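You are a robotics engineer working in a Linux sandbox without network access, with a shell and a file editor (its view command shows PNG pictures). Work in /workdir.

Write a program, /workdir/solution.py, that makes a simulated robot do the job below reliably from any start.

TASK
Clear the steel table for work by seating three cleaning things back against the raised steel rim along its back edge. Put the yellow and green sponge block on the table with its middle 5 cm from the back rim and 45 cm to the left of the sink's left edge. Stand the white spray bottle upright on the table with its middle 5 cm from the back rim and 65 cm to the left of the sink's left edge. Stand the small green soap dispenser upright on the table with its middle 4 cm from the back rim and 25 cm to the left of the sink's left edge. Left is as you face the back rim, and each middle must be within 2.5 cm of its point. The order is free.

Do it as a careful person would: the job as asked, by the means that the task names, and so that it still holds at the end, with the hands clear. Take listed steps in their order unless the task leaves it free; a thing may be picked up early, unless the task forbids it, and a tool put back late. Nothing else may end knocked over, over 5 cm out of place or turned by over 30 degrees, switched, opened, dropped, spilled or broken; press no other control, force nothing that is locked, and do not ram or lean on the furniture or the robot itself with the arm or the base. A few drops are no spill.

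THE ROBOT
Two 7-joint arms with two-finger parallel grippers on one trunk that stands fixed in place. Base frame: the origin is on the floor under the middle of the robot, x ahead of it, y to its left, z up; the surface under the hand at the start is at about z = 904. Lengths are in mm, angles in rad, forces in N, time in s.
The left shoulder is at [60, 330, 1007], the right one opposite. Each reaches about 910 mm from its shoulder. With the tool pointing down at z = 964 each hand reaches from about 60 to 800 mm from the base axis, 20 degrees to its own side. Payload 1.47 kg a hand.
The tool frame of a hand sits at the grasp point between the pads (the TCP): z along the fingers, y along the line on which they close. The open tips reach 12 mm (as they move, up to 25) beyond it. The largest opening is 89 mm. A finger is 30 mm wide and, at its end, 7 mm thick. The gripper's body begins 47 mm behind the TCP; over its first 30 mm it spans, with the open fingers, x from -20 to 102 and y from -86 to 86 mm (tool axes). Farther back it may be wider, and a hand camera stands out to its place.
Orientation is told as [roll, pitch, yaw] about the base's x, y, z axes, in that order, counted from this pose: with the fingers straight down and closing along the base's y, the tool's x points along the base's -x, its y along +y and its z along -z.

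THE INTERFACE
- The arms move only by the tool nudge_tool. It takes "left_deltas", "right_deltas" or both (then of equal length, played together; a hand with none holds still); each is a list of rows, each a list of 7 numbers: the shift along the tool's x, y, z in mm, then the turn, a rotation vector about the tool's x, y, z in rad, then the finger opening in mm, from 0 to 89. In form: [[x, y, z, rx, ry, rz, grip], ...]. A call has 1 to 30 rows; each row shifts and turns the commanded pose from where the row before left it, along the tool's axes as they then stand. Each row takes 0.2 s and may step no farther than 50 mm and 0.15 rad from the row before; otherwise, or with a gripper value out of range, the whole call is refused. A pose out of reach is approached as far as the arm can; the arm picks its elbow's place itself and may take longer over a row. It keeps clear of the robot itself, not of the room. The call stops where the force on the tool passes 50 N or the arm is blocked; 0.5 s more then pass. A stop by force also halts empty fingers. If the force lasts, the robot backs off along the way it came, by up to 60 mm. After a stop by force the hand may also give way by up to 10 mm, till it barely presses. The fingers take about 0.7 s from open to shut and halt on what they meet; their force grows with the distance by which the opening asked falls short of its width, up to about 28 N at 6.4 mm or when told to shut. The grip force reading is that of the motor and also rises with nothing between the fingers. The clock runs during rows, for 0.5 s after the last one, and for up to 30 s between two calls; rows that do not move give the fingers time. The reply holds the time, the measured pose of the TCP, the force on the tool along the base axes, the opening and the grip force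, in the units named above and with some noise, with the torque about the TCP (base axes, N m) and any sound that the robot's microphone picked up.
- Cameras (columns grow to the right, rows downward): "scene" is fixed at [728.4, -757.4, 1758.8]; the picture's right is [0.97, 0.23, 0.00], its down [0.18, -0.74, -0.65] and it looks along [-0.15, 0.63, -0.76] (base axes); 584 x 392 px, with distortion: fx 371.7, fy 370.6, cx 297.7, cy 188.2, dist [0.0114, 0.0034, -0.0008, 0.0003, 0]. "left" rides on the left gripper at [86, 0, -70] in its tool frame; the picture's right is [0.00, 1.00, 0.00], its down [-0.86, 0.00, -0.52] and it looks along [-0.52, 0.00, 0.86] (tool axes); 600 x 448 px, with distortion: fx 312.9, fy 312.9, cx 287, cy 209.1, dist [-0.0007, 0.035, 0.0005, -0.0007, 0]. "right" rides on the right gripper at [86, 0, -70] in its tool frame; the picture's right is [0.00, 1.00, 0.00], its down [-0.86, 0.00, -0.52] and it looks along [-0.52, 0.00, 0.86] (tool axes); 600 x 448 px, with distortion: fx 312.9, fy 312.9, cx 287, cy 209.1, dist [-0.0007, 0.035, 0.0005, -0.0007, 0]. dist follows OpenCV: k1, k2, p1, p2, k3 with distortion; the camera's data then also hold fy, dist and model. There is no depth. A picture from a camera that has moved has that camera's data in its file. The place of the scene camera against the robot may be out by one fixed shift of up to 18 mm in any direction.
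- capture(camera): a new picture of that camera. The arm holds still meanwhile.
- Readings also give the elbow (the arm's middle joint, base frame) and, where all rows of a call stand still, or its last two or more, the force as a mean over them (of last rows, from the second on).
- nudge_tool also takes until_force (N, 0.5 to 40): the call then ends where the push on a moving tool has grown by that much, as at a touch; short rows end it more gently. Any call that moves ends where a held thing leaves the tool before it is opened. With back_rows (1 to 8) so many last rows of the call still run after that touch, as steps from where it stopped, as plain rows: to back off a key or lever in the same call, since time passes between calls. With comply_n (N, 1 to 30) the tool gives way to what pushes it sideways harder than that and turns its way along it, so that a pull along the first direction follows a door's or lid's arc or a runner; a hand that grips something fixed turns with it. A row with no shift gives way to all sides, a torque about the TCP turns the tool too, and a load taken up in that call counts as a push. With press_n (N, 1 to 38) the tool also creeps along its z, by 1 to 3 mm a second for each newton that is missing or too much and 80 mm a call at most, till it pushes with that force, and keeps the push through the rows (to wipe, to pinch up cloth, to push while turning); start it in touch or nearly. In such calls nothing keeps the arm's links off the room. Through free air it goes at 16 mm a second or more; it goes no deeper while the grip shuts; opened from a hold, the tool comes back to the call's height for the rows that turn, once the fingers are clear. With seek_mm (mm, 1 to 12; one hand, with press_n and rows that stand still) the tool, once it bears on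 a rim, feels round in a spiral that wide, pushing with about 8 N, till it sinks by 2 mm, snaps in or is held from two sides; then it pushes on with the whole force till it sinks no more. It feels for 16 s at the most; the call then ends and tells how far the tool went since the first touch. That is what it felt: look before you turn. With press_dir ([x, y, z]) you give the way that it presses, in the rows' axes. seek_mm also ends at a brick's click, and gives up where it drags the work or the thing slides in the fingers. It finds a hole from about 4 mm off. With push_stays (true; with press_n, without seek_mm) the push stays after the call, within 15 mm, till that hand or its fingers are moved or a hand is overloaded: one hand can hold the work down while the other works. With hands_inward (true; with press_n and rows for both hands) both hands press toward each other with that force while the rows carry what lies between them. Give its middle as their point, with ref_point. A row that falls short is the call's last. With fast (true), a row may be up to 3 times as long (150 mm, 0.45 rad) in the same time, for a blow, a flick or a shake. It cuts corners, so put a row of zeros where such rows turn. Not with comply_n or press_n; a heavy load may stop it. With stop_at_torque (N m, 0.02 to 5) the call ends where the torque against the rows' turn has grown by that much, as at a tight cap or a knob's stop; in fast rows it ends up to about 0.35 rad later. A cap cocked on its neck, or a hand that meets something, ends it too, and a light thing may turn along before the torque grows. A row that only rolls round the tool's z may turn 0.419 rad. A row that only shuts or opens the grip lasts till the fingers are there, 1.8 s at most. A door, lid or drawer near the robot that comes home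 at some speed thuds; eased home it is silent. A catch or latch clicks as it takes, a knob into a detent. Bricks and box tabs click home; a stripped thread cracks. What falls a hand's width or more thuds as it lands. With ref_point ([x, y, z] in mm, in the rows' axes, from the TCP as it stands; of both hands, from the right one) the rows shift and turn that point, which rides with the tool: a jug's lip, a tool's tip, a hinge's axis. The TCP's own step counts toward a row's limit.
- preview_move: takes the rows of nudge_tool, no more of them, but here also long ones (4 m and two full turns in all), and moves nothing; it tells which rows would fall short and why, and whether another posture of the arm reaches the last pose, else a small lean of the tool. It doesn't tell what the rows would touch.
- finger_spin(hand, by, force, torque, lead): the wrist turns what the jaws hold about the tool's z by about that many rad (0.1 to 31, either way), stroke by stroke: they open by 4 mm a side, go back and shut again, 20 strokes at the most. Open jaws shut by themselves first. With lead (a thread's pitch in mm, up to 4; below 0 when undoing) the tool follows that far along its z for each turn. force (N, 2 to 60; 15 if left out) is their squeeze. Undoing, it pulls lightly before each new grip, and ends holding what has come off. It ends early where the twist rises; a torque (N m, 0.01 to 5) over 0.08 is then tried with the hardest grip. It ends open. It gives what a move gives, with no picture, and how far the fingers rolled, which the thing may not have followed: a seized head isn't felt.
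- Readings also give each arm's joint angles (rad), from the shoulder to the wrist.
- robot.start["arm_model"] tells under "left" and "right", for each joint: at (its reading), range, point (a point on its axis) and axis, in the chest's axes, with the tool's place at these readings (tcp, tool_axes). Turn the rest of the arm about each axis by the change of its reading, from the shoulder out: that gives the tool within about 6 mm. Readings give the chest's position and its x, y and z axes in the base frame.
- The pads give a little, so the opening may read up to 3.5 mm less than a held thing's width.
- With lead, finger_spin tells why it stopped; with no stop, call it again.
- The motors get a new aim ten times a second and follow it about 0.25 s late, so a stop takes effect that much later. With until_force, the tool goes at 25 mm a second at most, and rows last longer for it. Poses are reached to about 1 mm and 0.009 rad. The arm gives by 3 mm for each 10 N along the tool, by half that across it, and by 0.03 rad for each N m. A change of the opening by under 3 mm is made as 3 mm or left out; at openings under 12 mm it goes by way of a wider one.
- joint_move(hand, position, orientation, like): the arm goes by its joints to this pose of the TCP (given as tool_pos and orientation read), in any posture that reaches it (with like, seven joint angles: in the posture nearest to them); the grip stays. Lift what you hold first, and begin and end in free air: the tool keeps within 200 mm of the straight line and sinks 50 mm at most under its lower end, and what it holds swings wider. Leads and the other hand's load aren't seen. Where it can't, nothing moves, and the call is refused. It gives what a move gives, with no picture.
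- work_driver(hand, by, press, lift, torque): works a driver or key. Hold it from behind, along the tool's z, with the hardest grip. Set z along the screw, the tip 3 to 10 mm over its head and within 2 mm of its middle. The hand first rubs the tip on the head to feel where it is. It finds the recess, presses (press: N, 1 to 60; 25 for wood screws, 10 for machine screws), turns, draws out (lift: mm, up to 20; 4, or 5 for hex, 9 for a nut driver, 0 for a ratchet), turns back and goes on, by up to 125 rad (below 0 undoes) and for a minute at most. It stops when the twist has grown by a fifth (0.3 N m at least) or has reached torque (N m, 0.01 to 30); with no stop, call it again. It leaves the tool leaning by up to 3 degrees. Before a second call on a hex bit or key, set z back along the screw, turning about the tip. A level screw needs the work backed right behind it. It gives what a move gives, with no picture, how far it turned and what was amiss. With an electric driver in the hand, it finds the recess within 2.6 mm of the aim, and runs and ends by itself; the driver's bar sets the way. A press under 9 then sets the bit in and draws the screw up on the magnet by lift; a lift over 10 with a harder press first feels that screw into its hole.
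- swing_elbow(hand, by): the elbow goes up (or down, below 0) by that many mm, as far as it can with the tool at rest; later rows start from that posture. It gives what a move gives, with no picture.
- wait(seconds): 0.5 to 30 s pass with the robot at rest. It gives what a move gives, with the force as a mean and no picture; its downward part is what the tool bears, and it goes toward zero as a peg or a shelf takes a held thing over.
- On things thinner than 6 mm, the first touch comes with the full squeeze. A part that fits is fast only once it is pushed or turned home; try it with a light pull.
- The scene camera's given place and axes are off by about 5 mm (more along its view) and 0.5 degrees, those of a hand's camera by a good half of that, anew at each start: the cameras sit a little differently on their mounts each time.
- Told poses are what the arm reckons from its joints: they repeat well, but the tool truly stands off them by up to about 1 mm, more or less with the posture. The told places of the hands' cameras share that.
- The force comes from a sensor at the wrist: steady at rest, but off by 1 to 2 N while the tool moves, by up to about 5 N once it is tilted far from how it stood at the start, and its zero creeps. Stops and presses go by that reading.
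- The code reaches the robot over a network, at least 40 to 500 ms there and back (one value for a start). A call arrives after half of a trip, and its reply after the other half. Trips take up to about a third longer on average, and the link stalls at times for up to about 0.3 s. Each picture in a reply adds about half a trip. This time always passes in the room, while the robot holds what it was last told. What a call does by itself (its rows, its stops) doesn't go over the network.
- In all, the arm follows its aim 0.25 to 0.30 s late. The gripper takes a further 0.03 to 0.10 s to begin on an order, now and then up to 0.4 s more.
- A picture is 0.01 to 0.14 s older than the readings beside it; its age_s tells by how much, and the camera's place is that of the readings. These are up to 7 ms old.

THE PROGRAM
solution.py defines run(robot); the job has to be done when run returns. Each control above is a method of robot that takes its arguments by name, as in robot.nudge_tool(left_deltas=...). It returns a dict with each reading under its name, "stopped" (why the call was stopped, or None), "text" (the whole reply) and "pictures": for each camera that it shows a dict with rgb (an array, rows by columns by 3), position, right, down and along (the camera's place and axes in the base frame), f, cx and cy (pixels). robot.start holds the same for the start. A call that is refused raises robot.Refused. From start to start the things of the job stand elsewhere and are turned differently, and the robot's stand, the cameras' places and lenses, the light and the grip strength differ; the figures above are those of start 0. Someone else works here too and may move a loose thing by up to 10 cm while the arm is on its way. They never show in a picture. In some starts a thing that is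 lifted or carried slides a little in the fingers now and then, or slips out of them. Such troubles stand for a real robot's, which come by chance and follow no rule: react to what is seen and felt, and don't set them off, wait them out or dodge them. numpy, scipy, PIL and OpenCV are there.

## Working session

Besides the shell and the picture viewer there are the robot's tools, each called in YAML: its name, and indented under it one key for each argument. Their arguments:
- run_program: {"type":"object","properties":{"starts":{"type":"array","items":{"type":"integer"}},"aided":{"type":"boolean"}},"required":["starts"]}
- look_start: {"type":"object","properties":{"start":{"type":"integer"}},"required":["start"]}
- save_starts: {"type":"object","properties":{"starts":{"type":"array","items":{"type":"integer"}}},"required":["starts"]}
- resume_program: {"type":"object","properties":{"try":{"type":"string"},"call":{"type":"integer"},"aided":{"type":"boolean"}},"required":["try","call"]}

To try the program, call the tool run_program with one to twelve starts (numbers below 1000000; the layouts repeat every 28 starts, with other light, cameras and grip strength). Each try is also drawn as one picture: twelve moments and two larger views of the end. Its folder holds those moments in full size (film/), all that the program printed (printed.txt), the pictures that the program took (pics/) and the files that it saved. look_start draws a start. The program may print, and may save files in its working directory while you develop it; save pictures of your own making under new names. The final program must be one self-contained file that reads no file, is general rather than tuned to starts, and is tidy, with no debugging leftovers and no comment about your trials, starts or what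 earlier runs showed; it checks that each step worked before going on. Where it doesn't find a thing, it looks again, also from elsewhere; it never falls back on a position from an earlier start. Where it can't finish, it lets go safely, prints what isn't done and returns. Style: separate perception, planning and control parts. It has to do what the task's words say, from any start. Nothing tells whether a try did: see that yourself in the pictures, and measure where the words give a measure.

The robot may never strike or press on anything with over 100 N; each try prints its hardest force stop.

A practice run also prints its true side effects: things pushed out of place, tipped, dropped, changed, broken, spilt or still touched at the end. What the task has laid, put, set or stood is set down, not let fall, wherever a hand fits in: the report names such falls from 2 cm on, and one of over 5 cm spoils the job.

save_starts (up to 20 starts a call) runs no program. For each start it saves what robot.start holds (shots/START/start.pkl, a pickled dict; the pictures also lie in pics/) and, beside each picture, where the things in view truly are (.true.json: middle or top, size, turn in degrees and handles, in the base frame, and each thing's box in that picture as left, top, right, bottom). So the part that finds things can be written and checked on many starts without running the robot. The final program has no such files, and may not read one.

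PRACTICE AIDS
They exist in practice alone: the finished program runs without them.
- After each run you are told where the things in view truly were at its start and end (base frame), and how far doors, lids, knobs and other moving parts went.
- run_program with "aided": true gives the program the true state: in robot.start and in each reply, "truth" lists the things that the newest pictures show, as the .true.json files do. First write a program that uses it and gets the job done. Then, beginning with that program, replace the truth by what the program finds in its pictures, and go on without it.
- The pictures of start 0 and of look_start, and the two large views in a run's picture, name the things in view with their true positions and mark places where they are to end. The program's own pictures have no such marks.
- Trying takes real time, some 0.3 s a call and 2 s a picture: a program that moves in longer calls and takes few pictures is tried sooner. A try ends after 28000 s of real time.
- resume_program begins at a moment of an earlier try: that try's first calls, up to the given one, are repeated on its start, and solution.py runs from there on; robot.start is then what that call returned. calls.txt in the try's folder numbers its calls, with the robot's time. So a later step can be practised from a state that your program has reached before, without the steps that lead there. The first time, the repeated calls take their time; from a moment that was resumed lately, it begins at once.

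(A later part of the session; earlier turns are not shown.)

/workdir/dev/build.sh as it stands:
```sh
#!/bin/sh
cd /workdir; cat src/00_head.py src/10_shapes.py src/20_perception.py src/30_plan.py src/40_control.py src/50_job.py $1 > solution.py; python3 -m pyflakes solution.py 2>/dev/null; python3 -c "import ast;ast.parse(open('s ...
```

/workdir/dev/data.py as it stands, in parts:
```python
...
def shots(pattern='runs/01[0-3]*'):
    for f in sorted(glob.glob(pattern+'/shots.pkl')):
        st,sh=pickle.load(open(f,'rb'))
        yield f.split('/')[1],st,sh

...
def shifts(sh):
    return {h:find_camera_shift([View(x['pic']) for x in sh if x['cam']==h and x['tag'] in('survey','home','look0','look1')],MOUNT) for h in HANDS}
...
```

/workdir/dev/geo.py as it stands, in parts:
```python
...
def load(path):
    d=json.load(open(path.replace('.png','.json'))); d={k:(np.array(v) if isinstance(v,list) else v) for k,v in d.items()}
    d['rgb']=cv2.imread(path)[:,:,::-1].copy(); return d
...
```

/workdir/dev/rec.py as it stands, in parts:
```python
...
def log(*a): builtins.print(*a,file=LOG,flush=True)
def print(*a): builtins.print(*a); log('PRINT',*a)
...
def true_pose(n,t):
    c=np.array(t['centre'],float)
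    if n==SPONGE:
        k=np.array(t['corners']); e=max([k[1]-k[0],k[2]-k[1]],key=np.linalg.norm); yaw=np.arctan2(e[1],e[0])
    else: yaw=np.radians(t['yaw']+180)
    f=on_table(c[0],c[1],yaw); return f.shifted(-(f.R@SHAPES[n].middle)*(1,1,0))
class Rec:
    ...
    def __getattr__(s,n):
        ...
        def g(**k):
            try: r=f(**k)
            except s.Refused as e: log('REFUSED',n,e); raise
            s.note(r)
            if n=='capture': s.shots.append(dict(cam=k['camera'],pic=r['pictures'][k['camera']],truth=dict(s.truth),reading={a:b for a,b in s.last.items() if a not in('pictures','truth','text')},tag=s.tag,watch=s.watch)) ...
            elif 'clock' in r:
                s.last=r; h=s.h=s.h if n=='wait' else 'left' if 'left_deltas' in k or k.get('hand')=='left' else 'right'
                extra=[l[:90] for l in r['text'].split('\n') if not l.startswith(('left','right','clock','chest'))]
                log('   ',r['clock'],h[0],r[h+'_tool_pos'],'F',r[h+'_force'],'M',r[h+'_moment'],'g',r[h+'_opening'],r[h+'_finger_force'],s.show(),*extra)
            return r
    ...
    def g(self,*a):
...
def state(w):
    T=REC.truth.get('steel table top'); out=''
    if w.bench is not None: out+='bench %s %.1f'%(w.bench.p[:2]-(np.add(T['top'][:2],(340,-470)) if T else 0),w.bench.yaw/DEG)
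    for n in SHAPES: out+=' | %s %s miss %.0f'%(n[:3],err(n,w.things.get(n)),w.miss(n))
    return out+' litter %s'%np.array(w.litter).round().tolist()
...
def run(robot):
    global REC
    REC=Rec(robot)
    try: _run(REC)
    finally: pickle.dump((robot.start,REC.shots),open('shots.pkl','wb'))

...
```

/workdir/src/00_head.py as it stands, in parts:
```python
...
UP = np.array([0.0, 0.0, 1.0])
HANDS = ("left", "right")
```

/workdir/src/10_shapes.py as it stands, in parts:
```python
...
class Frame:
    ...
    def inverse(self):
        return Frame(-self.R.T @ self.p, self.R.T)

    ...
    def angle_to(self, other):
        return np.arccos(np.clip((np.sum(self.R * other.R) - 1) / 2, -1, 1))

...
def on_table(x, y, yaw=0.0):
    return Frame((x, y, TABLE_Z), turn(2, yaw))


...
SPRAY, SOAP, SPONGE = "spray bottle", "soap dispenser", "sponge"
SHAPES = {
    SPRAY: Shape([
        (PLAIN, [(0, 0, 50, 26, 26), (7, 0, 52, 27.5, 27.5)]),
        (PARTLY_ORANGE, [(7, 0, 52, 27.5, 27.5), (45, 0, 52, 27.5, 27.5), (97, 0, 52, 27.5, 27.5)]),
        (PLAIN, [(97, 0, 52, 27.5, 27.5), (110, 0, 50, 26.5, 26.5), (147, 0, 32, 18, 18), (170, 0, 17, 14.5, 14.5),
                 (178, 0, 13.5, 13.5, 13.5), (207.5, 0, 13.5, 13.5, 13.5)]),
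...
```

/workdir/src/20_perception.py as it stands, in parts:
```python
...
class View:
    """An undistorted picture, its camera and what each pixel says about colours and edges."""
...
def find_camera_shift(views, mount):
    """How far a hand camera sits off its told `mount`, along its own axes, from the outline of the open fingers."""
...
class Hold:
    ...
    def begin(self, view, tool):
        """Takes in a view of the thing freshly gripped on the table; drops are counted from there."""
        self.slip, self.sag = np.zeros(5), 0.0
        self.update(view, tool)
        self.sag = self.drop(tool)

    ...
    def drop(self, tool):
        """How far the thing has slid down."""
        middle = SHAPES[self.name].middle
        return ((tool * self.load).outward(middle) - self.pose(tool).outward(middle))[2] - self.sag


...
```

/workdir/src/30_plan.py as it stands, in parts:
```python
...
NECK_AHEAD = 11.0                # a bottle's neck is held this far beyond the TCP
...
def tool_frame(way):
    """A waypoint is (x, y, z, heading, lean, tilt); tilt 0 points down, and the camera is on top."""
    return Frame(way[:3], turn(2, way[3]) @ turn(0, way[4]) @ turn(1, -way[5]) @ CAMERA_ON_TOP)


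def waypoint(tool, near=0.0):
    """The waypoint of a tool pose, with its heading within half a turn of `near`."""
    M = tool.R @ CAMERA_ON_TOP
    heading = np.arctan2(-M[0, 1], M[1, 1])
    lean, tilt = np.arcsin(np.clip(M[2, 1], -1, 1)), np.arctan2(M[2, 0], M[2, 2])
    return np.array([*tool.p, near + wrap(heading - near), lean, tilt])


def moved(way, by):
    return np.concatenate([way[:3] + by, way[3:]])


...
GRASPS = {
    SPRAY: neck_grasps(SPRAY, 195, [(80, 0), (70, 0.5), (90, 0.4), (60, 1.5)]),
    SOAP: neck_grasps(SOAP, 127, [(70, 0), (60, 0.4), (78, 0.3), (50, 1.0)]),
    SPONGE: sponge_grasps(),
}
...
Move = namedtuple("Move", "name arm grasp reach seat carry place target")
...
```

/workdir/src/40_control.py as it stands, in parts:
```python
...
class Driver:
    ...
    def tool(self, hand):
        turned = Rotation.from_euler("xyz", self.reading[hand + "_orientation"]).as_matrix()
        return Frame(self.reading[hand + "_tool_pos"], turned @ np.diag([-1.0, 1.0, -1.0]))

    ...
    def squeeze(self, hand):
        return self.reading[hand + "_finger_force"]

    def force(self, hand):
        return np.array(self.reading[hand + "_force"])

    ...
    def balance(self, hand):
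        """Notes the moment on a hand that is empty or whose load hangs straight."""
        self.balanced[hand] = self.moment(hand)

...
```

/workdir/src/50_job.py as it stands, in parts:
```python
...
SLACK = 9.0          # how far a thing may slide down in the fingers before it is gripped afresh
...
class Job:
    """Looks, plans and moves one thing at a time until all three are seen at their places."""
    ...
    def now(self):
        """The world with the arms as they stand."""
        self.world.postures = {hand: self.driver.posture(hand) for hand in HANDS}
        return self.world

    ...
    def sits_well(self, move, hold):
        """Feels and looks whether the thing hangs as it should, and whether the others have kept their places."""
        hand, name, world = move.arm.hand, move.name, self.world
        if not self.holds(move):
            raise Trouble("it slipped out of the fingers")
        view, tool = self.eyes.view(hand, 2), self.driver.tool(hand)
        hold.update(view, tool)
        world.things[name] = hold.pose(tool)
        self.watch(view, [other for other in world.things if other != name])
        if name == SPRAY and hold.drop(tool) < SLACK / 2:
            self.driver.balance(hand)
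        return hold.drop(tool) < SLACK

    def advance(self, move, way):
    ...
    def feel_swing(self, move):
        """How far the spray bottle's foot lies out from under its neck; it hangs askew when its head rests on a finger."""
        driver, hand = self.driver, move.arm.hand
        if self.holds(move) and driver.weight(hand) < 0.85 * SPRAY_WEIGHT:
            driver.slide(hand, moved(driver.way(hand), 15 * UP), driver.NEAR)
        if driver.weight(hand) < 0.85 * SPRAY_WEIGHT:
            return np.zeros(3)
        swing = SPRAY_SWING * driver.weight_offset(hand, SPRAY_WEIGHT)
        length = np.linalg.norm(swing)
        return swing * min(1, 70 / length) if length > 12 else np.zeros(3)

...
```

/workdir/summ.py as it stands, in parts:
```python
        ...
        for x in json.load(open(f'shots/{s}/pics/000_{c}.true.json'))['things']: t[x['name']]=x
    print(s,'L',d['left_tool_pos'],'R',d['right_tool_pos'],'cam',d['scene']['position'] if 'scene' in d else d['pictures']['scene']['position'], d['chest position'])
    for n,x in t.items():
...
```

```bash
cd /workdir && python3 dev/ev.py 'runs/022*'; for s in 52 68 70 64 41 32; do echo == $s; awk '/^MOVE spray/{p=1} /^MOVE so|^MOVE spo/{p=0} p' runs/022_start$s/log.txt | awk '/SET_DOWN/{c++; p=1} p&&c==1{print} /SEAT_ANEW|LET_GO/{if(p){n++}} n{k++} k>7{exit}' | sed 's/stopped in row.*/STOP/' | cut -c1-165; done
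```

```text
022_start32 spr 2 soa 2 spo 8 push [0.1, 0.2, 0.1] moves 3 reseat 0 maxtilt 1
022_start41 spr 3 soa 1 spo 4 push [0.1, 0.2, 0.0] moves 3 reseat 0 maxtilt 1
022_start52 spr 3 soa 4 spo 6 push [1.5, 0.6, 0.4, 0.3] moves 4 reseat 0 [slide soa 17] maxtilt 10
022_start64 spr 3 soa 1 spo 6 push [0.6, 0.3, 0.2, 0.2] moves 3 reseat 1 [slide soa 13] maxtilt 1
022_start68 spr 4 soa 4 spo 5 push [0.3, 0.3, 0.3] moves 3 reseat 0 [slide spr 8] [slide soa 9] maxtilt 1
022_start70 spr 4 soa 0 spo 8 push [0.5, 0.1, 0.4] moves 3 reseat 0 maxtilt 1
== 52
SET_DOWN
    118.6 l [773.1, 100.1, 1129.2] F [-0.4, 1.2, -9.4] M [0.04, -0.14, -0.2] g 32.4 22.9 ([779.0, 106.0, 1067.0], -89.0, 1)
    120.0 l [773.1, 100.1, 1129.2] F [-0.3, 1.2, -9.5] M [0.06, -0.16, -0.17] g 32.4 22.8 ([779.0, 106.0, 1067.0], -89.0, 1)
    121.3 l [773.2, 100.1, 1129.2] F [-0.2, 1.3, -9.2] M [0.02, -0.11, -0.18] g 32.4 22.8 ([779.0, 106.0, 1067.0], -89.0, 1)
    122.6 l [773.2, 100.1, 1129.2] F [-0.2, 1.2, -9.3] M [0.04, -0.13, -0.19] g 32.4 23.7 ([779.0, 106.0, 1067.0], -89.0, 1)
   SWING [ 8.7  8.4 -0. ] raw [ 4.5  4.3 -0. ]
    124.0 l [773.2, 100.1, 1129.2] F [-0.3, 1.3, -9.3] M [0.03, -0.13, -0.2] g 32.4 22.7 ([779.0, 106.0, 1067.0], -89.0, 1)
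    128.3 l [772.7, 99.7, 1109.2] F [-0.3, 1.1, -9.2] M [0.04, -0.12, -0.17] g 32.4 23.3 ([778.0, 106.0, 1047.0], -89.0, 1)
    131.4 l [773.7, 100.7, 1101.5] F [0.4, 1.4, -4.9] M [-0.01, -0.15, -0.19] g 32.4 22.7 ([779.0, 106.0, 1039.0], -89.0, 0) STOP
    133.7 l [773.8, 100.9, 1101.4] F [-0.4, 1.2, -1.6] M [0.08, -0.21, -0.2] g 42.0 0.0 ([780.0, 107.0, 1039.0], -89.0, 0)
    136.0 l [780.4, 107.6, 1101.1] F [-0.7, 0.2, -1.7] M [0.09, -0.21, -0.2] g 41.5 0.1 ([782.0, 109.0, 1039.0], -89.0, 1)
    138.1 l [780.6, 107.9, 1100.7] F [0.1, -0.1, -2.3] M [0.09, -0.2, -0.18] g 55.9 0.0 ([778.0, 112.0, 1040.0], -89.0, 2)
   give_way [ 0.4 -1.4  7. ]
    139.4 l [780.6, 107.8, 1100.7] F [0.1, 0.0, -2.4] M [0.07, -0.2, -0.19] g 55.9 0.0 ([778.0, 112.0, 1040.0], -89.0, 2)
    140.9 l [782.6, 102.2, 1101.2] F [0.1, -0.4, -2.0] M [0.1, -0.19, -0.14] g 55.9 0.1 ([780.0, 108.0, 1039.0], -89.0, 1)
    142.3 l [782.6, 101.8, 1101.2] F [0.1, 0.1, -1.8] M [0.09, -0.2, -0.22] g 55.9 0.1 ([780.0, 108.0, 1039.0], -89.0, 1)
    143.8 l [784.0, 97.4, 1100.8] F [0.0, 1.4, -1.7] M [0.08, -0.21, -0.19] g 56.4 0.2 ([780.0, 107.0, 1039.0], -89.0, 0)
    145.1 l [784.2, 96.9, 1101.1] F [-0.2, 1.3, -1.8] M [0.1, -0.22, -0.19] g 56.4 0.0 ([780.0, 107.0, 1039.0], -89.0, 0)
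    147.4 l [784.2, 96.9, 1101.1] F [-0.1, 1.3, -1.7] M [0.09, -0.21, -0.17] g 56.4 0.0 ([780.0, 107.0, 1039.0], -89.0, 0)
    151.9 l [713.1, 55.4, 1116.3] F [0.0, 1.4, -1.6] M [0.07, -0.19, -0.19] g 56.4 0.0 ([780.0, 107.0, 1039.0], -89.0, 0)
      shot 20 left let_go
        track spr [3.5 2.4] 0
    154.0 l [713.1, 55.1, 1116.2] F [-0.2, 1.5, -1.4] M [0.06, -0.17, -0.22] g 56.4 0.0 ([780.0, 107.0, 1039.0], -89.0, 0)
LET_GO cpu 0 bench [ 2.2 -1.2] 0.0 | spr [3.5 2.4] 0 miss 1 | soa [ 0.9 -1.5] 0 miss 93 | spo [ 1.1 -0.8] 0 miss 397 litter [[451.0, 251.0, 30.0, 8.0], [714.0, 338.0
    156.1 l [712.5, 54.7, 1244.0] F [-0.3, 1.3, -1.8] M [0.1, -0.23, -0.21] g 56.4 0.1 ([780.0, 107.0, 1039.0], -89.0, 0)
    159.8 l [400.1, 296.3, 1413.8] F [0.1, 0.9, -1.2] M [-0.1, -0.11, -0.11] g 56.4 0.1 ([780.0, 107.0, 1039.0], -89.0, 0)
    161.6 l [400.0, 296.2, 1414.2] F [-0.2, 0.8, -0.9] M [-0.08, -0.11, -0.09] g 88.8 0.0 ([780.0, 107.0, 1039.0], -89.0, 0)
    162.8 l [400.2, 297.1, 1414.1] F [-0.1, 0.9, -1.0] M [-0.1, -0.1, -0.11] g 88.8 0.0 ([780.0, 107.0, 1039.0], -89.0, 0)
      shot 21 left survey
      shot 22 right survey
        track spr [ 2.7 -0.6] -2
== 68
SET_DOWN
    116.2 l [820.4, 156.1, 1128.8] F [-0.2, -0.5, -8.2] M [0.03, -0.05, 0.03] g 32.0 24.4 ([828.0, 162.0, 1059.0], -123.0, 0)
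    117.3 l [820.4, 156.1, 1128.8] F [-0.3, -0.4, -8.3] M [0.03, -0.07, 0.01] g 32.0 24.9 ([828.0, 162.0, 1059.0], -123.0, 0)
    118.5 l [820.4, 156.1, 1128.8] F [-0.5, -0.4, -8.3] M [0.04, -0.07, -0.01] g 32.0 24.5 ([828.0, 162.0, 1059.0], -123.0, 0)
    119.6 l [820.4, 156.1, 1128.8] F [-0.3, -0.3, -8.3] M [0.03, -0.06, 0.0] g 32.0 24.8 ([828.0, 162.0, 1059.0], -123.0, 0)
   SWING [-15.6 -12.8   0. ] raw [-13.6 -10.8   0. ]
    120.8 l [820.4, 156.1, 1128.8] F [-0.4, -0.4, -8.3] M [0.04, -0.07, 0.01] g 32.0 24.1 ([828.0, 162.0, 1059.0], -123.0, 0)
    124.8 l [820.1, 156.3, 1109.4] F [-0.4, 0.1, -7.8] M [-0.02, -0.02, -0.07] g 32.0 24.6 ([828.0, 162.0, 1040.0], -123.0, 0)
    126.5 l [820.4, 156.1, 1108.7] F [-0.7, -0.5, -3.3] M [-0.01, -0.02, -0.01] g 32.0 24.5 ([828.0, 162.0, 1039.0], -123.0, 0) STOP
    128.7 l [820.5, 156.5, 1109.0] F [-0.3, -0.6, 0.1] M [0.04, -0.05, 0.03] g 41.9 0.0 ([827.0, 162.0, 1039.0], -123.0, 0)
    131.8 l [805.0, 142.5, 1101.2] F [-0.8, -0.3, -0.3] M [0.07, -0.13, -0.04] g 41.9 0.1 ([827.0, 162.0, 1039.0], -123.0, 0)
    134.1 l [805.0, 142.5, 1101.2] F [-0.6, -0.2, -0.3] M [0.06, -0.11, -0.05] g 56.0 0.0 ([827.0, 162.0, 1039.0], -123.0, 0)
   give_way [-0.2  0.2  8. ]
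    135.2 l [805.0, 142.5, 1101.2] F [-0.8, -0.3, -0.1] M [0.05, -0.1, -0.05] g 56.0 0.1 ([827.0, 162.0, 1039.0], -123.0, 0)
    137.3 l [805.0, 142.5, 1101.2] F [-0.7, -0.3, -0.2] M [0.06, -0.11, -0.03] g 56.0 0.0 ([827.0, 162.0, 1039.0], -123.0, 0)
    141.7 l [732.8, 100.5, 1116.0] F [-0.3, -0.2, 0.0] M [0.04, -0.07, -0.02] g 56.0 0.1 ([827.0, 162.0, 1039.0], -123.0, 0)
      shot 23 left let_go
        track spr [3.  1.2] -0
    143.2 l [732.9, 100.5, 1115.9] F [-0.6, -0.2, -0.3] M [0.06, -0.11, -0.05] g 56.0 0.0 ([827.0, 162.0, 1039.0], -123.0, 0)
LET_GO cpu 0 bench [3. 5.] 0.0 | spr [3.  1.2] -0 miss 4 | soa [2.1 3.4] -2 miss 435 | spo [2.  4.4] -3 miss 522 litter [[758.0, 387.0, 35.0, 30.0], [318.0, 307.0, 2
    145.1 l [732.5, 100.1, 1244.6] F [-0.5, 0.1, -0.4] M [0.06, -0.13, -0.07] g 56.0 0.0 ([827.0, 162.0, 1039.0], -123.0, 0)
    148.7 l [400.0, 297.0, 1413.4] F [0.4, -0.5, -0.2] M [0.07, -0.02, 0.05] g 56.0 0.1 ([827.0, 162.0, 1039.0], -123.0, 0)
    150.2 l [399.9, 296.7, 1414.4] F [-0.2, -0.4, -0.5] M [0.06, -0.09, 0.03] g 89.0 0.0 ([827.0, 162.0, 1039.0], -123.0, 0)
    154.2 l [400.0, 297.4, 1414.0] F [0.6, -0.4, -0.1] M [0.06, 0.02, 0.04] g 89.0 0.1 ([827.0, 162.0, 1039.0], -123.0, 0)
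      shot 24 left survey
      shot 25 right survey
        track spr [1.6 0.9] -0
== 70
SET_DOWN
    115.8 l [772.5, 397.4, 1129.2] F [-0.1, 0.1, -7.9] M [-0.09, 0.04, 0.0] g 32.4 27.7 ([777.0, 409.0, 1068.0], -132.0, 1)
    116.9 l [772.5, 397.4, 1129.2] F [0.1, 0.3, -8.1] M [-0.06, 0.03, 0.01] g 32.4 28.0 ([777.0, 409.0, 1068.0], -132.0, 1)
    118.0 l [772.5, 397.4, 1129.2] F [-0.2, 0.2, -7.9] M [-0.08, 0.03, -0.02] g 32.4 27.9 ([777.0, 409.0, 1068.0], -132.0, 1)
    119.0 l [772.5, 397.4, 1129.2] F [-0.2, 0.4, -8.0] M [-0.08, 0.02, -0.03] g 32.4 28.4 ([777.0, 409.0, 1068.0], -132.0, 1)
   SWING [0. 0. 0.] raw [-4.3 -6.5  0. ]
    120.1 l [772.5, 397.3, 1129.2] F [0.2, 0.5, -7.9] M [-0.09, 0.03, 0.01] g 32.4 27.8 ([777.0, 409.0, 1068.0], -132.0, 1)
    124.2 l [772.4, 397.3, 1110.3] F [0.3, 0.1, -7.8] M [-0.1, 0.04, 0.05] g 32.4 27.4 ([777.0, 409.0, 1049.0], -132.0, 0)
    127.2 l [772.3, 397.1, 1100.6] F [-0.4, 0.2, -3.6] M [-0.05, -0.02, 0.0] g 32.4 27.5 ([777.0, 409.0, 1039.0], -132.0, 0) STOP
    130.2 l [772.4, 397.3, 1100.4] F [0.0, 0.1, 0.0] M [0.0, 0.01, 0.02] g 42.0 0.0 ([776.0, 409.0, 1039.0], -132.0, 0)
    132.0 l [772.4, 397.2, 1100.1] F [0.2, 0.0, -0.1] M [0.02, 0.01, 0.05] g 55.9 0.1 ([776.0, 409.0, 1039.0], -132.0, 0)
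   give_way [ 0.  -0.5  7.8]
    133.1 l [772.4, 397.2, 1100.1] F [0.1, 0.3, 0.0] M [0.0, 0.01, 0.01] g 55.9 0.1 ([776.0, 409.0, 1039.0], -132.0, 0)
    135.1 l [772.4, 397.2, 1100.1] F [0.2, 0.0, 0.0] M [0.0, 0.01, 0.04] g 55.9 0.1 ([776.0, 409.0, 1039.0], -132.0, 0)
    139.3 l [744.2, 318.5, 1114.6] F [0.1, 0.1, 0.1] M [-0.01, 0.01, 0.02] g 55.9 0.2 ([776.0, 409.0, 1039.0], -132.0, 0)
      shot 22 left let_go
        track spr [0.8 0.3] 1
    140.5 l [744.2, 318.6, 1114.4] F [0.0, 0.4, 0.1] M [-0.01, 0.01, -0.01] g 55.9 0.0 ([776.0, 409.0, 1039.0], -132.0, 0)
LET_GO cpu 0 bench [-0.5  0. ] 0.0 | spr [0.8 0.3] 1 miss 3 | soa [1.6 2. ] -3 miss 467 | spo [1.7 0.1] 0 miss 493 litter [[708.0, 636.0, 37.0, 30.0], [202.0, 547.0,
    142.3 l [743.8, 318.8, 1244.6] F [0.0, -0.2, 0.1] M [0.01, 0.0, 0.01] g 55.9 0.1 ([776.0, 409.0, 1039.0], -132.0, 0)
    146.1 l [400.9, 295.4, 1414.1] F [0.3, -0.1, -0.3] M [0.02, 0.01, 0.04] g 55.9 0.0 ([776.0, 409.0, 1039.0], -132.0, 0)
    147.6 l [401.2, 295.3, 1414.5] F [0.5, 0.3, 0.0] M [-0.01, 0.06, 0.0] g 88.8 0.2 ([776.0, 409.0, 1039.0], -132.0, 0)
    148.5 l [400.3, 297.0, 1413.5] F [0.1, 0.0, 0.4] M [0.0, 0.05, 0.02] g 88.8 0.0 ([776.0, 409.0, 1039.0], -132.0, 0)
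      shot 23 left survey
      shot 24 right survey
        track spr [2.5 3.4] -1
== 64
SET_DOWN
    97.6 l [772.9, 101.2, 1128.4] F [0.2, 0.8, -8.3] M [-0.04, -0.05, -0.07] g 32.5 26.7 ([779.0, 106.0, 1067.0], -90.0, 0)
    98.7 l [772.9, 101.2, 1128.4] F [0.2, 0.7, -8.2] M [-0.05, -0.03, -0.06] g 32.5 26.2 ([779.0, 106.0, 1067.0], -90.0, 0)
    99.8 l [772.9, 101.2, 1128.4] F [0.2, 0.8, -8.2] M [-0.04, -0.04, -0.08] g 32.5 26.5 ([779.0, 106.0, 1067.0], -90.0, 0)
    100.9 l [772.9, 101.2, 1128.4] F [0.2, 0.7, -8.2] M [-0.05, -0.03, -0.07] g 32.5 26.7 ([779.0, 106.0, 1067.0], -90.0, 0)
   SWING [0. 0. 0.] raw [ 2.  2. -0.]
    102.0 l [772.9, 101.2, 1128.4] F [0.2, 0.6, -8.3] M [-0.04, -0.04, -0.05] g 32.5 26.9 ([779.0, 106.0, 1067.0], -90.0, 0)
    106.0 l [773.0, 101.6, 1109.4] F [0.5, 0.3, -8.1] M [-0.03, -0.01, 0.03] g 32.5 27.3 ([779.0, 106.0, 1048.0], -90.0, 0)
    109.0 l [772.4, 101.5, 1100.2] F [1.0, 0.4, -3.5] M [-0.09, -0.1, 0.02] g 32.5 26.7 ([779.0, 106.0, 1039.0], -90.0, 1) STOP
    111.9 l [772.4, 101.8, 1099.7] F [0.2, 0.4, -0.2] M [0.0, -0.07, -0.02] g 42.4 0.0 ([780.0, 107.0, 1039.0], -90.0, 0)
    113.7 l [772.4, 101.4, 1099.6] F [0.4, 0.0, 0.2] M [-0.01, -0.04, 0.0] g 56.4 0.1 ([780.0, 107.0, 1039.0], -90.0, 0)
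   give_way [ 0.2 -0.6  8.5]
    114.8 l [772.4, 101.4, 1099.5] F [0.5, -0.1, 0.2] M [-0.02, -0.02, 0.01] g 56.4 0.0 ([780.0, 107.0, 1039.0], -90.0, 0)
    116.8 l [772.4, 101.4, 1099.5] F [0.5, 0.0, 0.1] M [-0.01, -0.03, 0.0] g 56.4 0.1 ([780.0, 107.0, 1039.0], -90.0, 0)
    121.1 l [700.7, 59.0, 1114.1] F [0.5, 0.8, 0.1] M [-0.03, -0.04, -0.04] g 56.4 0.1 ([780.0, 107.0, 1039.0], -90.0, 0)
      shot 18 left let_go
        track spr [2.6 3.1] 1
    122.4 l [700.9, 58.9, 1114.1] F [0.5, 0.7, 0.0] M [-0.03, -0.05, -0.04] g 56.4 0.1 ([780.0, 107.0, 1039.0], -90.0, 0)
LET_GO cpu 0 bench [2.2 0.1] 0.0 | spr [2.6 3.1] 1 miss 0 | soa [3.6 0.7] 0 miss 197 | spo [ 2.8 -0.8] 0 miss 458 litter [[471.0, 250.0, 29.0, 8.0], [708.0, 337.0, 3
    124.2 l [700.1, 58.7, 1244.6] F [0.7, 0.6, -0.2] M [-0.01, -0.06, -0.01] g 56.4 0.1 ([780.0, 107.0, 1039.0], -90.0, 0)
    127.7 l [399.5, 296.4, 1412.3] F [0.5, 0.5, -0.2] M [-0.06, 0.01, -0.04] g 56.4 0.1 ([780.0, 107.0, 1039.0], -90.0, 0)
    129.3 l [400.0, 297.1, 1413.3] F [0.6, 0.5, 0.0] M [-0.06, 0.03, -0.04] g 88.9 0.1 ([780.0, 107.0, 1039.0], -90.0, 0)
    130.1 l [400.0, 296.9, 1414.3] F [0.3, 0.4, -0.2] M [-0.04, -0.01, -0.03] g 88.9 0.0 ([780.0, 107.0, 1039.0], -90.0, 0)
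      shot 19 left survey
      shot 20 right survey
        track spr [4.3 0.9] 3
== 41
SET_DOWN
    115.5 l [823.8, 251.1, 1130.4] F [-0.3, -0.2, -7.5] M [-0.09, 0.16, -0.03] g 32.4 27.9 ([832.0, 259.0, 1068.0], -100.0, 0)
    116.7 l [823.8, 251.1, 1130.4] F [-0.2, -0.3, -7.5] M [-0.09, 0.16, -0.03] g 32.4 28.1 ([832.0, 259.0, 1068.0], -100.0, 0)
    117.9 l [823.8, 251.1, 1130.4] F [-0.1, -0.1, -7.5] M [-0.1, 0.17, -0.02] g 32.4 27.7 ([832.0, 259.0, 1068.0], -100.0, 0)
    119.1 l [823.8, 251.1, 1130.4] F [-0.2, -0.1, -7.4] M [-0.1, 0.18, -0.03] g 32.4 28.0 ([832.0, 259.0, 1068.0], -100.0, 0)
   SWING [0. 0. 0.] raw [ 2.2  2.2 -0. ]
    120.3 l [823.8, 251.1, 1130.4] F [-0.2, 0.0, -7.5] M [-0.09, 0.17, -0.04] g 32.4 27.3 ([832.0, 259.0, 1068.0], -100.0, 0)
    124.6 l [823.7, 251.2, 1109.8] F [-0.2, 0.0, -7.6] M [-0.09, 0.14, -0.05] g 32.4 27.1 ([832.0, 259.0, 1047.0], -100.0, 0)
    127.6 l [824.1, 250.1, 1101.5] F [-0.1, -0.2, -3.9] M [-0.01, 0.12, -0.06] g 32.4 28.0 ([832.0, 259.0, 1039.0], -100.0, 0) STOP
    130.1 l [824.0, 250.6, 1100.8] F [-0.3, 0.0, 0.5] M [-0.06, 0.11, -0.07] g 42.0 0.1 ([832.0, 258.0, 1039.0], -100.0, 0)
    132.3 l [824.0, 250.7, 1100.7] F [-0.3, 0.0, 0.5] M [-0.06, 0.11, -0.05] g 56.1 0.1 ([832.0, 258.0, 1039.0], -100.0, 0)
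   give_way [-0.1  0.   8. ]
    133.5 l [824.0, 250.7, 1100.7] F [-0.3, -0.1, 0.6] M [-0.07, 0.12, -0.05] g 56.1 0.1 ([832.0, 258.0, 1039.0], -100.0, 0)
    135.7 l [824.0, 250.7, 1100.7] F [-0.2, 0.0, 0.5] M [-0.06, 0.11, -0.05] g 56.1 0.0 ([832.0, 258.0, 1039.0], -100.0, 0)
    140.0 l [760.6, 197.2, 1115.5] F [0.0, 0.1, 0.6] M [-0.07, 0.12, -0.05] g 56.1 0.1 ([832.0, 258.0, 1039.0], -100.0, 0)
      shot 21 left let_go
        track spr [2.9 0.7] 0
    141.6 l [760.7, 197.2, 1115.3] F [-0.1, 0.1, 0.4] M [-0.06, 0.11, -0.06] g 56.1 0.1 ([832.0, 258.0, 1039.0], -100.0, 0)
LET_GO cpu 0 bench [3.4 1.5] 0.0 | spr [2.9 0.7] 0 miss 3 | soa [1.3 1.3] 0 miss 348 | spo [1.9 0.9] 0 miss 404 litter [[450.0, 326.0, 30.0, 8.0], [760.0, 483.0, 36.
    143.6 l [760.2, 197.5, 1244.4] F [0.0, -0.1, 0.3] M [-0.05, 0.1, -0.02] g 56.1 0.0 ([832.0, 258.0, 1039.0], -100.0, 0)
    147.1 l [398.7, 295.8, 1412.3] F [0.0, 0.1, 0.4] M [-0.05, 0.05, -0.02] g 56.1 0.0 ([832.0, 258.0, 1039.0], -100.0, 0)
    148.9 l [399.0, 296.1, 1412.1] F [0.0, 0.2, 0.4] M [-0.05, 0.04, -0.04] g 88.8 0.1 ([832.0, 258.0, 1039.0], -100.0, 0)
    153.6 l [399.5, 296.9, 1413.9] F [0.2, 0.3, 0.3] M [-0.06, 0.05, -0.05] g 88.8 0.1 ([832.0, 258.0, 1039.0], -100.0, 0)
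      shot 22 left survey
      shot 23 right survey
        track spr [ 4.6 -0.7] 1
== 32
SET_DOWN
    94.3 l [822.0, 150.8, 1129.6] F [-1.3, -1.5, -7.9] M [-0.03, 0.05, 0.14] g 32.3 28.5 ([831.0, 159.0, 1068.0], -91.0, 0)
    95.5 l [822.0, 150.8, 1129.6] F [-1.3, -1.5, -7.8] M [-0.04, 0.06, 0.13] g 32.3 27.6 ([831.0, 159.0, 1068.0], -91.0, 0)
    96.7 l [822.0, 150.8, 1129.6] F [-1.3, -1.5, -7.9] M [-0.04, 0.05, 0.14] g 32.3 28.0 ([831.0, 159.0, 1068.0], -91.0, 0)
    97.8 l [822.1, 150.8, 1129.6] F [-1.3, -1.4, -7.9] M [-0.04, 0.06, 0.13] g 32.3 28.1 ([831.0, 159.0, 1068.0], -91.0, 0)
   SWING [0. 0. 0.] raw [ 0.  0. -0.]
    99.0 l [822.1, 150.8, 1129.6] F [-1.3, -1.5, -7.9] M [-0.04, 0.06, 0.14] g 32.3 27.0 ([831.0, 159.0, 1068.0], -91.0, 0)
    103.3 l [820.9, 150.3, 1108.6] F [-1.3, -1.2, -7.8] M [-0.04, 0.08, 0.11] g 32.3 27.8 ([830.0, 159.0, 1047.0], -91.0, 0)
    106.4 l [822.4, 151.2, 1100.6] F [-1.8, -1.5, -3.7] M [0.07, 0.0, 0.15] g 32.3 27.9 ([832.0, 160.0, 1039.0], -91.0, 0) STOP
    108.5 l [822.5, 151.2, 1100.5] F [-1.4, -1.3, 0.0] M [0.0, -0.02, 0.1] g 41.6 0.1 ([832.0, 160.0, 1039.0], -91.0, 0)
    110.6 l [822.5, 151.1, 1100.5] F [-1.4, -1.5, 0.1] M [0.0, 0.0, 0.13] g 55.6 0.2 ([832.0, 160.0, 1039.0], -91.0, 0)
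   give_way [-0.1  0.   8. ]
    111.8 l [822.5, 151.1, 1100.5] F [-1.3, -1.4, 0.0] M [0.0, -0.01, 0.11] g 55.6 0.0 ([832.0, 160.0, 1039.0], -91.0, 0)
    113.9 l [822.5, 151.1, 1100.5] F [-1.3, -1.5, 0.0] M [0.0, -0.01, 0.13] g 55.6 0.0 ([832.0, 160.0, 1039.0], -91.0, 0)
    119.0 l [750.4, 109.4, 1115.1] F [-1.3, -1.4, -0.1] M [0.02, -0.03, 0.13] g 55.6 0.0 ([832.0, 160.0, 1039.0], -91.0, 0)
      shot 17 left let_go
        track spr [ 1.1 -0.8] -1
    120.5 l [750.4, 109.4, 1115.1] F [-1.3, -1.5, 0.0] M [0.01, -0.02, 0.14] g 55.6 0.1 ([832.0, 160.0, 1039.0], -91.0, 0)
LET_GO cpu 0 bench [1. 0.] 0.0 | spr [ 1.1 -0.8] -1 miss 2 | soa [1.4 1. ] 0 miss 213 | spo [2.2 1.2] 0 miss 290 litter [[620.0, 300.0, 28.0, 8.0], [757.0, 386.0, 35
    122.5 l [751.2, 109.9, 1243.9] F [-1.3, -1.5, -0.2] M [0.03, -0.05, 0.14] g 55.6 0.1 ([832.0, 160.0, 1039.0], -91.0, 0)
    126.3 l [400.3, 299.0, 1413.5] F [-1.5, -1.0, 0.4] M [0.08, -0.11, 0.13] g 55.6 0.1 ([832.0, 160.0, 1039.0], -91.0, 0)
    128.0 l [400.2, 299.1, 1413.6] F [-1.4, -1.0, 0.2] M [0.08, -0.12, 0.12] g 88.4 0.0 ([832.0, 160.0, 1039.0], -91.0, 0)
    129.1 l [400.1, 297.6, 1413.9] F [-1.4, -0.7, -0.3] M [0.06, -0.17, 0.1] g 88.4 0.1 ([832.0, 160.0, 1039.0], -91.0, 0)
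      shot 18 left survey
      shot 19 right survey
        track spr [0.1 0.2] 4
```

```bash
cd /workdir && python3 - <<'E'
p='src/50_job.py'; s=open(p).read()
s=s.replace('''        if name == SPRAY and hold.drop(tool) < SLACK / 2:
            self.driver.balance(hand)
        return hold.drop(tool) < SLACK
''','''        if hold.drop(tool) > SLACK:
            return False
        if name == SPRAY:
            self.driver.balance(hand)
        return True
''')
s=s.replace("if length > 12 else","if length > 20 else")
open(p,'w').write(s)
E
cat > dev/resume.py <<'E'

TRIES={'020_start52':None,'020_start68':None,'020_start70':None,'020_start64':None,'018_start41':None,'016_start32':None,'019_start52':None}
import re
def run(robot):
    global REC
    best=None
    for name in TRIES:
        st,sh=pickle.load(open('/workdir/runs/%s/shots.pkl'%name,'rb'))
        for i,s in enumerate(sh):
            if s['watch']==SPRAY:
                d=abs(s['reading']['clock']-robot.start['clock'])+np.linalg.norm(np.subtract(s['reading']['left_tool_pos'],robot.start['left_tool_pos']))
                if best is None or d<best[0]: best=d,name,i,st,sh
    _,name,i,st,sh=best; now=robot.start
    REC=Rec(robot); REC.truth={**sh[i]['truth'],**REC.truth}; REC.start=st; log('RESUME',name,i,best[0])
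    job=Job(REC); d=job.driver; w=job.world
    for k,h in enumerate(HANDS): job.eyes.shifts[h]=find_camera_shift([View(st['pictures'][h]),View(sh[k]['pic'])],job.eyes.mounts[h])
    take=max(k for k in range(i) if sh[k]['tag']=='take'); h=sh[take]['cam']; T=sh[take]['truth']
    w.bench=on_table(*(np.add(T['steel table top']['top'][:2],(340,-470))))
    w.things={n:true_pose(n,T[n]) for n in SHAPES}
    d.reading=sh[take]['reading']; tool=d.tool(h); rel=w.things[SPRAY].inverse()*tool
    d.unladen[h]=d.force(h)[2]; d.balanced[h]=1000*np.array(d.reading[h+'_moment'])@tool.R-np.cross(NECK_AHEAD*UP,d.force(h)@tool.R)
    grasp=min(GRASPS[SPRAY],key=lambda g:g.seat.angle_to(rel)); seat=waypoint(tool,0.7)
    d.reading=now; d.heading[h]=seat[3]; d.asked[h]=0.0 if d.squeeze(h)>2.5 else grasp.release
    line=[l for l in open('/workdir/runs/%s/log.txt'%name) if l.startswith('MOVE spray')][0]
    v=[float(x) for x in re.findall(r'-?\d+\.\d*',line)]; place=np.r_[v[6:9],np.radians(v[9:12])]
    carry=[moved(seat,28*UP),moved(place,28*UP-(45,0,0)),moved(place,28*UP)]
    move=Move(SPRAY,w.arms[h],grasp,[],seat,carry,place,tool_frame(place)*grasp.load)
    REC.watch=SPRAY; REC.h=h; job.now(); log('MOVE spray bottle',np.degrees(waypoint(grasp.seat)[3:]))
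    lift=Job.lift
    def first(self,move,hold,seat):
        Job.lift=lift; hold.begin(View(sh[take+1]['pic'],job.eyes.shifts[h],2),tool)
    Job.lift=first
    try: job.carry(move)
    except (Trouble,Stuck) as t: print('TROUBLE',t)
    pickle.dump((st,REC.shots),open('shots.pkl','wb'))
E
cat dev/rec.py dev/resume.py > /tmp/x.py; dev/build.sh /tmp/x.py
for t in 020_start52 020_start68 020_start70 020_start64 018_start41 016_start32; do echo == $t; grep -B4 -m1 "SET_DOWN\|slip \[ *-[12][0-9]" runs/$t/log.txt | cut -c1-140; done; sed -n 36,44p runs/020_start70/calls.txt | cut -c1-150
```

```text
1676 solution.py
== 020_start52
      shot 15 left carry
        slip [ 1.  -6.  -3.  -0.8 -1.5] true rel [-59.3  -2.2  17.1] 0
    95.8 l [632.3, -17.2, 1128.3] F [-0.1, 1.3, -9.8] g 34.4 1.3 ([629.0, -30.0, 1048.0], -85.0, 13) stopped in row 7 (left hand): the force
    97.2 l [631.2, -16.9, 1129.0] F [-0.4, 1.3, -9.4] g 34.4 22.7 ([629.0, -30.0, 1049.0], -85.0, 13)
SET_DOWN
== 020_start68
      shot 14 left carry
        slip [ 0.  -2.  -4.5  0.   0. ] true rel [-59.2  -0.3  21.1] 0
    76.2 l [398.1, 343.7, 1128.7] F [-0.5, -1.3, -6.8] g 34.9 2.0 ([405.0, 329.0, 1049.0], -85.0, 16)
    77.4 l [398.2, 344.1, 1128.8] F [-0.9, 0.0, -8.0] g 34.9 24.8 ([405.0, 328.0, 1049.0], -84.0, 17)
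SET_DOWN
== 020_start70
      shot 13 left carry
        slip [-0.8 -1.1 -0.7  0.   0. ] true rel [-59.    0.6  22.4] 0
    73.5 l [307.5, 609.0, 1128.2] F [0.0, 0.3, -1.7] g 34.3 28.2 ([300.0, 596.0, 1049.0], -97.0, 15)
      shot 14 left carry
        slip [-20.8   0.8 -18.    7.5  -3. ] true rel [-79.6 -12.2   4. ] 15
== 020_start64
      shot 13 left carry
        slip [ 0.  -3.  -3.   1.5  0. ] true rel [-60.3  -1.4  19.4] 0
    77.0 l [647.0, 147.9, 1127.7] F [0.6, 1.5, -7.9] g 34.8 27.0 ([646.0, 134.0, 1048.0], -84.0, 14)
      shot 14 left carry
        slip [-18.8  -0.  -10.5  -6.8   6. ] true rel [-79.8  11.8   6.6] 14
== 018_start41
      shot 14 left carry
        slip [ 0.  -2.  -0.8  1.5  0. ] true rel [-58.8  -0.6  22.1] 0
    80.5 l [527.2, 368.4, 1128.0] F [-0.1, 0.1, -7.6] g 33.9 28.0 ([531.0, 363.0, 1050.0], -86.0, 10)
      shot 15 left carry
        slip [-18.8   1.9  -5.2   0.    6. ] true rel [-77.1   6.3  11.8] 9
== 016_start32
      shot 13 left carry
        slip [-0.8 -0.9 -3.  -3. ] true rel [-59.1  -2.6  22.7] 0
    76.3 l [714.4, 141.6, 1128.8] F [-1.2, -1.5, -8.3] g 34.9 28.0 ([714.0, 129.0, 1049.0], -82.0, 14)
      shot 14 left carry
        slip [-24.6   1.2  -9.8  13.5] true rel [-79.8  10.8   7.1] 14
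36 66.4 s capture
37 69.0 s nudge_tool
38 69.0 s capture
39 71.1 s nudge_tool
40 71.2 s capture
41 73.5 s nudge_tool
42 73.6 s capture
43 75.5 s wait
44 78.1 s nudge_tool
```

```bash
cd /workdir && grep " 97.2 s" runs/020_start52/calls.txt; grep " 77.4 s" runs/020_start68/calls.txt; grep " 77.0 s" runs/020_start64/calls.txt; grep " 80.5 s" runs/018_start41/calls.txt; grep " 76.3 s" runs/016_start32/calls.txt
```

```text
46 97.2 s wait
43 77.4 s wait
41 77.0 s nudge_tool
42 80.5 s nudge_tool
40 76.3 s nudge_tool
```

resume_program:
  try: "020_start70"
  call: 41
  aided: true

```text
start 70: the program ran to its end; ended at 236 s after 90 calls; force stops 0; side effects: none; picture: runs/023_start70/film.png
truly, at the start (base frame, mm): sponge middle [304.0, 72.0, 920.0]; steel table top top [490.0, 230.0, 904.0], turned -90.0 degrees; spray bottle middle [303.0, 620.0, 1039.0], turned -90.0 degrees; soap dispenser middle [329.0, -76.0, 972.0], turned -90.0 degrees; soap dispenser pump middle [329.0, -66.0, 1062.0], slid to -0.0 (shut 0.0, open 13.0); red jar lid middle [202.0, 550.0, 907.0], turned -90.0 degrees
truly, at the end (base frame, mm): sponge middle [304.0, 72.0, 920.0]; steel table top top [490.0, 230.0, 904.0], turned -90.0 degrees; spray bottle middle [724.0, 326.0, 1039.0], turned -130.0 degrees; soap dispenser middle [329.0, -76.0, 972.0], turned -90.0 degrees; spray bottle trigger middle [747.0, 354.0, 1129.0], turned to -0.0 degrees (shut 0.0, open 20.0); tap spout middle [632.0, -464.0, 1200.0], turned to 0.0 degrees (shut 0.0, open 140.0); sink plug middle [711.0, 637.0, 918.0], turned -90.0 degrees; soap dispenser pump middle [329.0, -66.0, 1062.0], slid to -0.0 (shut 0.0, open 13.0)
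truly, parts that move: soap dispenser pump slides from 0 (shut) to 13 (open) mm: -0 at the start, -0 to -0 on the way, -0 at the end; tap spout turns from 0 (shut) to 140 (open) degrees: 0 at the start, 0 to 0 on the way, 0 at the end; can opener head slides from 0 (shut) to 100 (open) mm: -0 at the start, -0 to -0 on the way, -0 at the end; can opener crank turns from 0 (shut) to 360 (open) degrees: 0 at the start, 0 to 0 on the way, 0 at the end; spray bottle trigger turns from 0 (shut) to 20 (open) degrees: -0 at the start, -0 to -0 on the way, -0 at the end; silver roller arm slides from 0 (shut) to 3 (open) mm: -0 at the start, -0 to -0 on the way, -0 at the end
```

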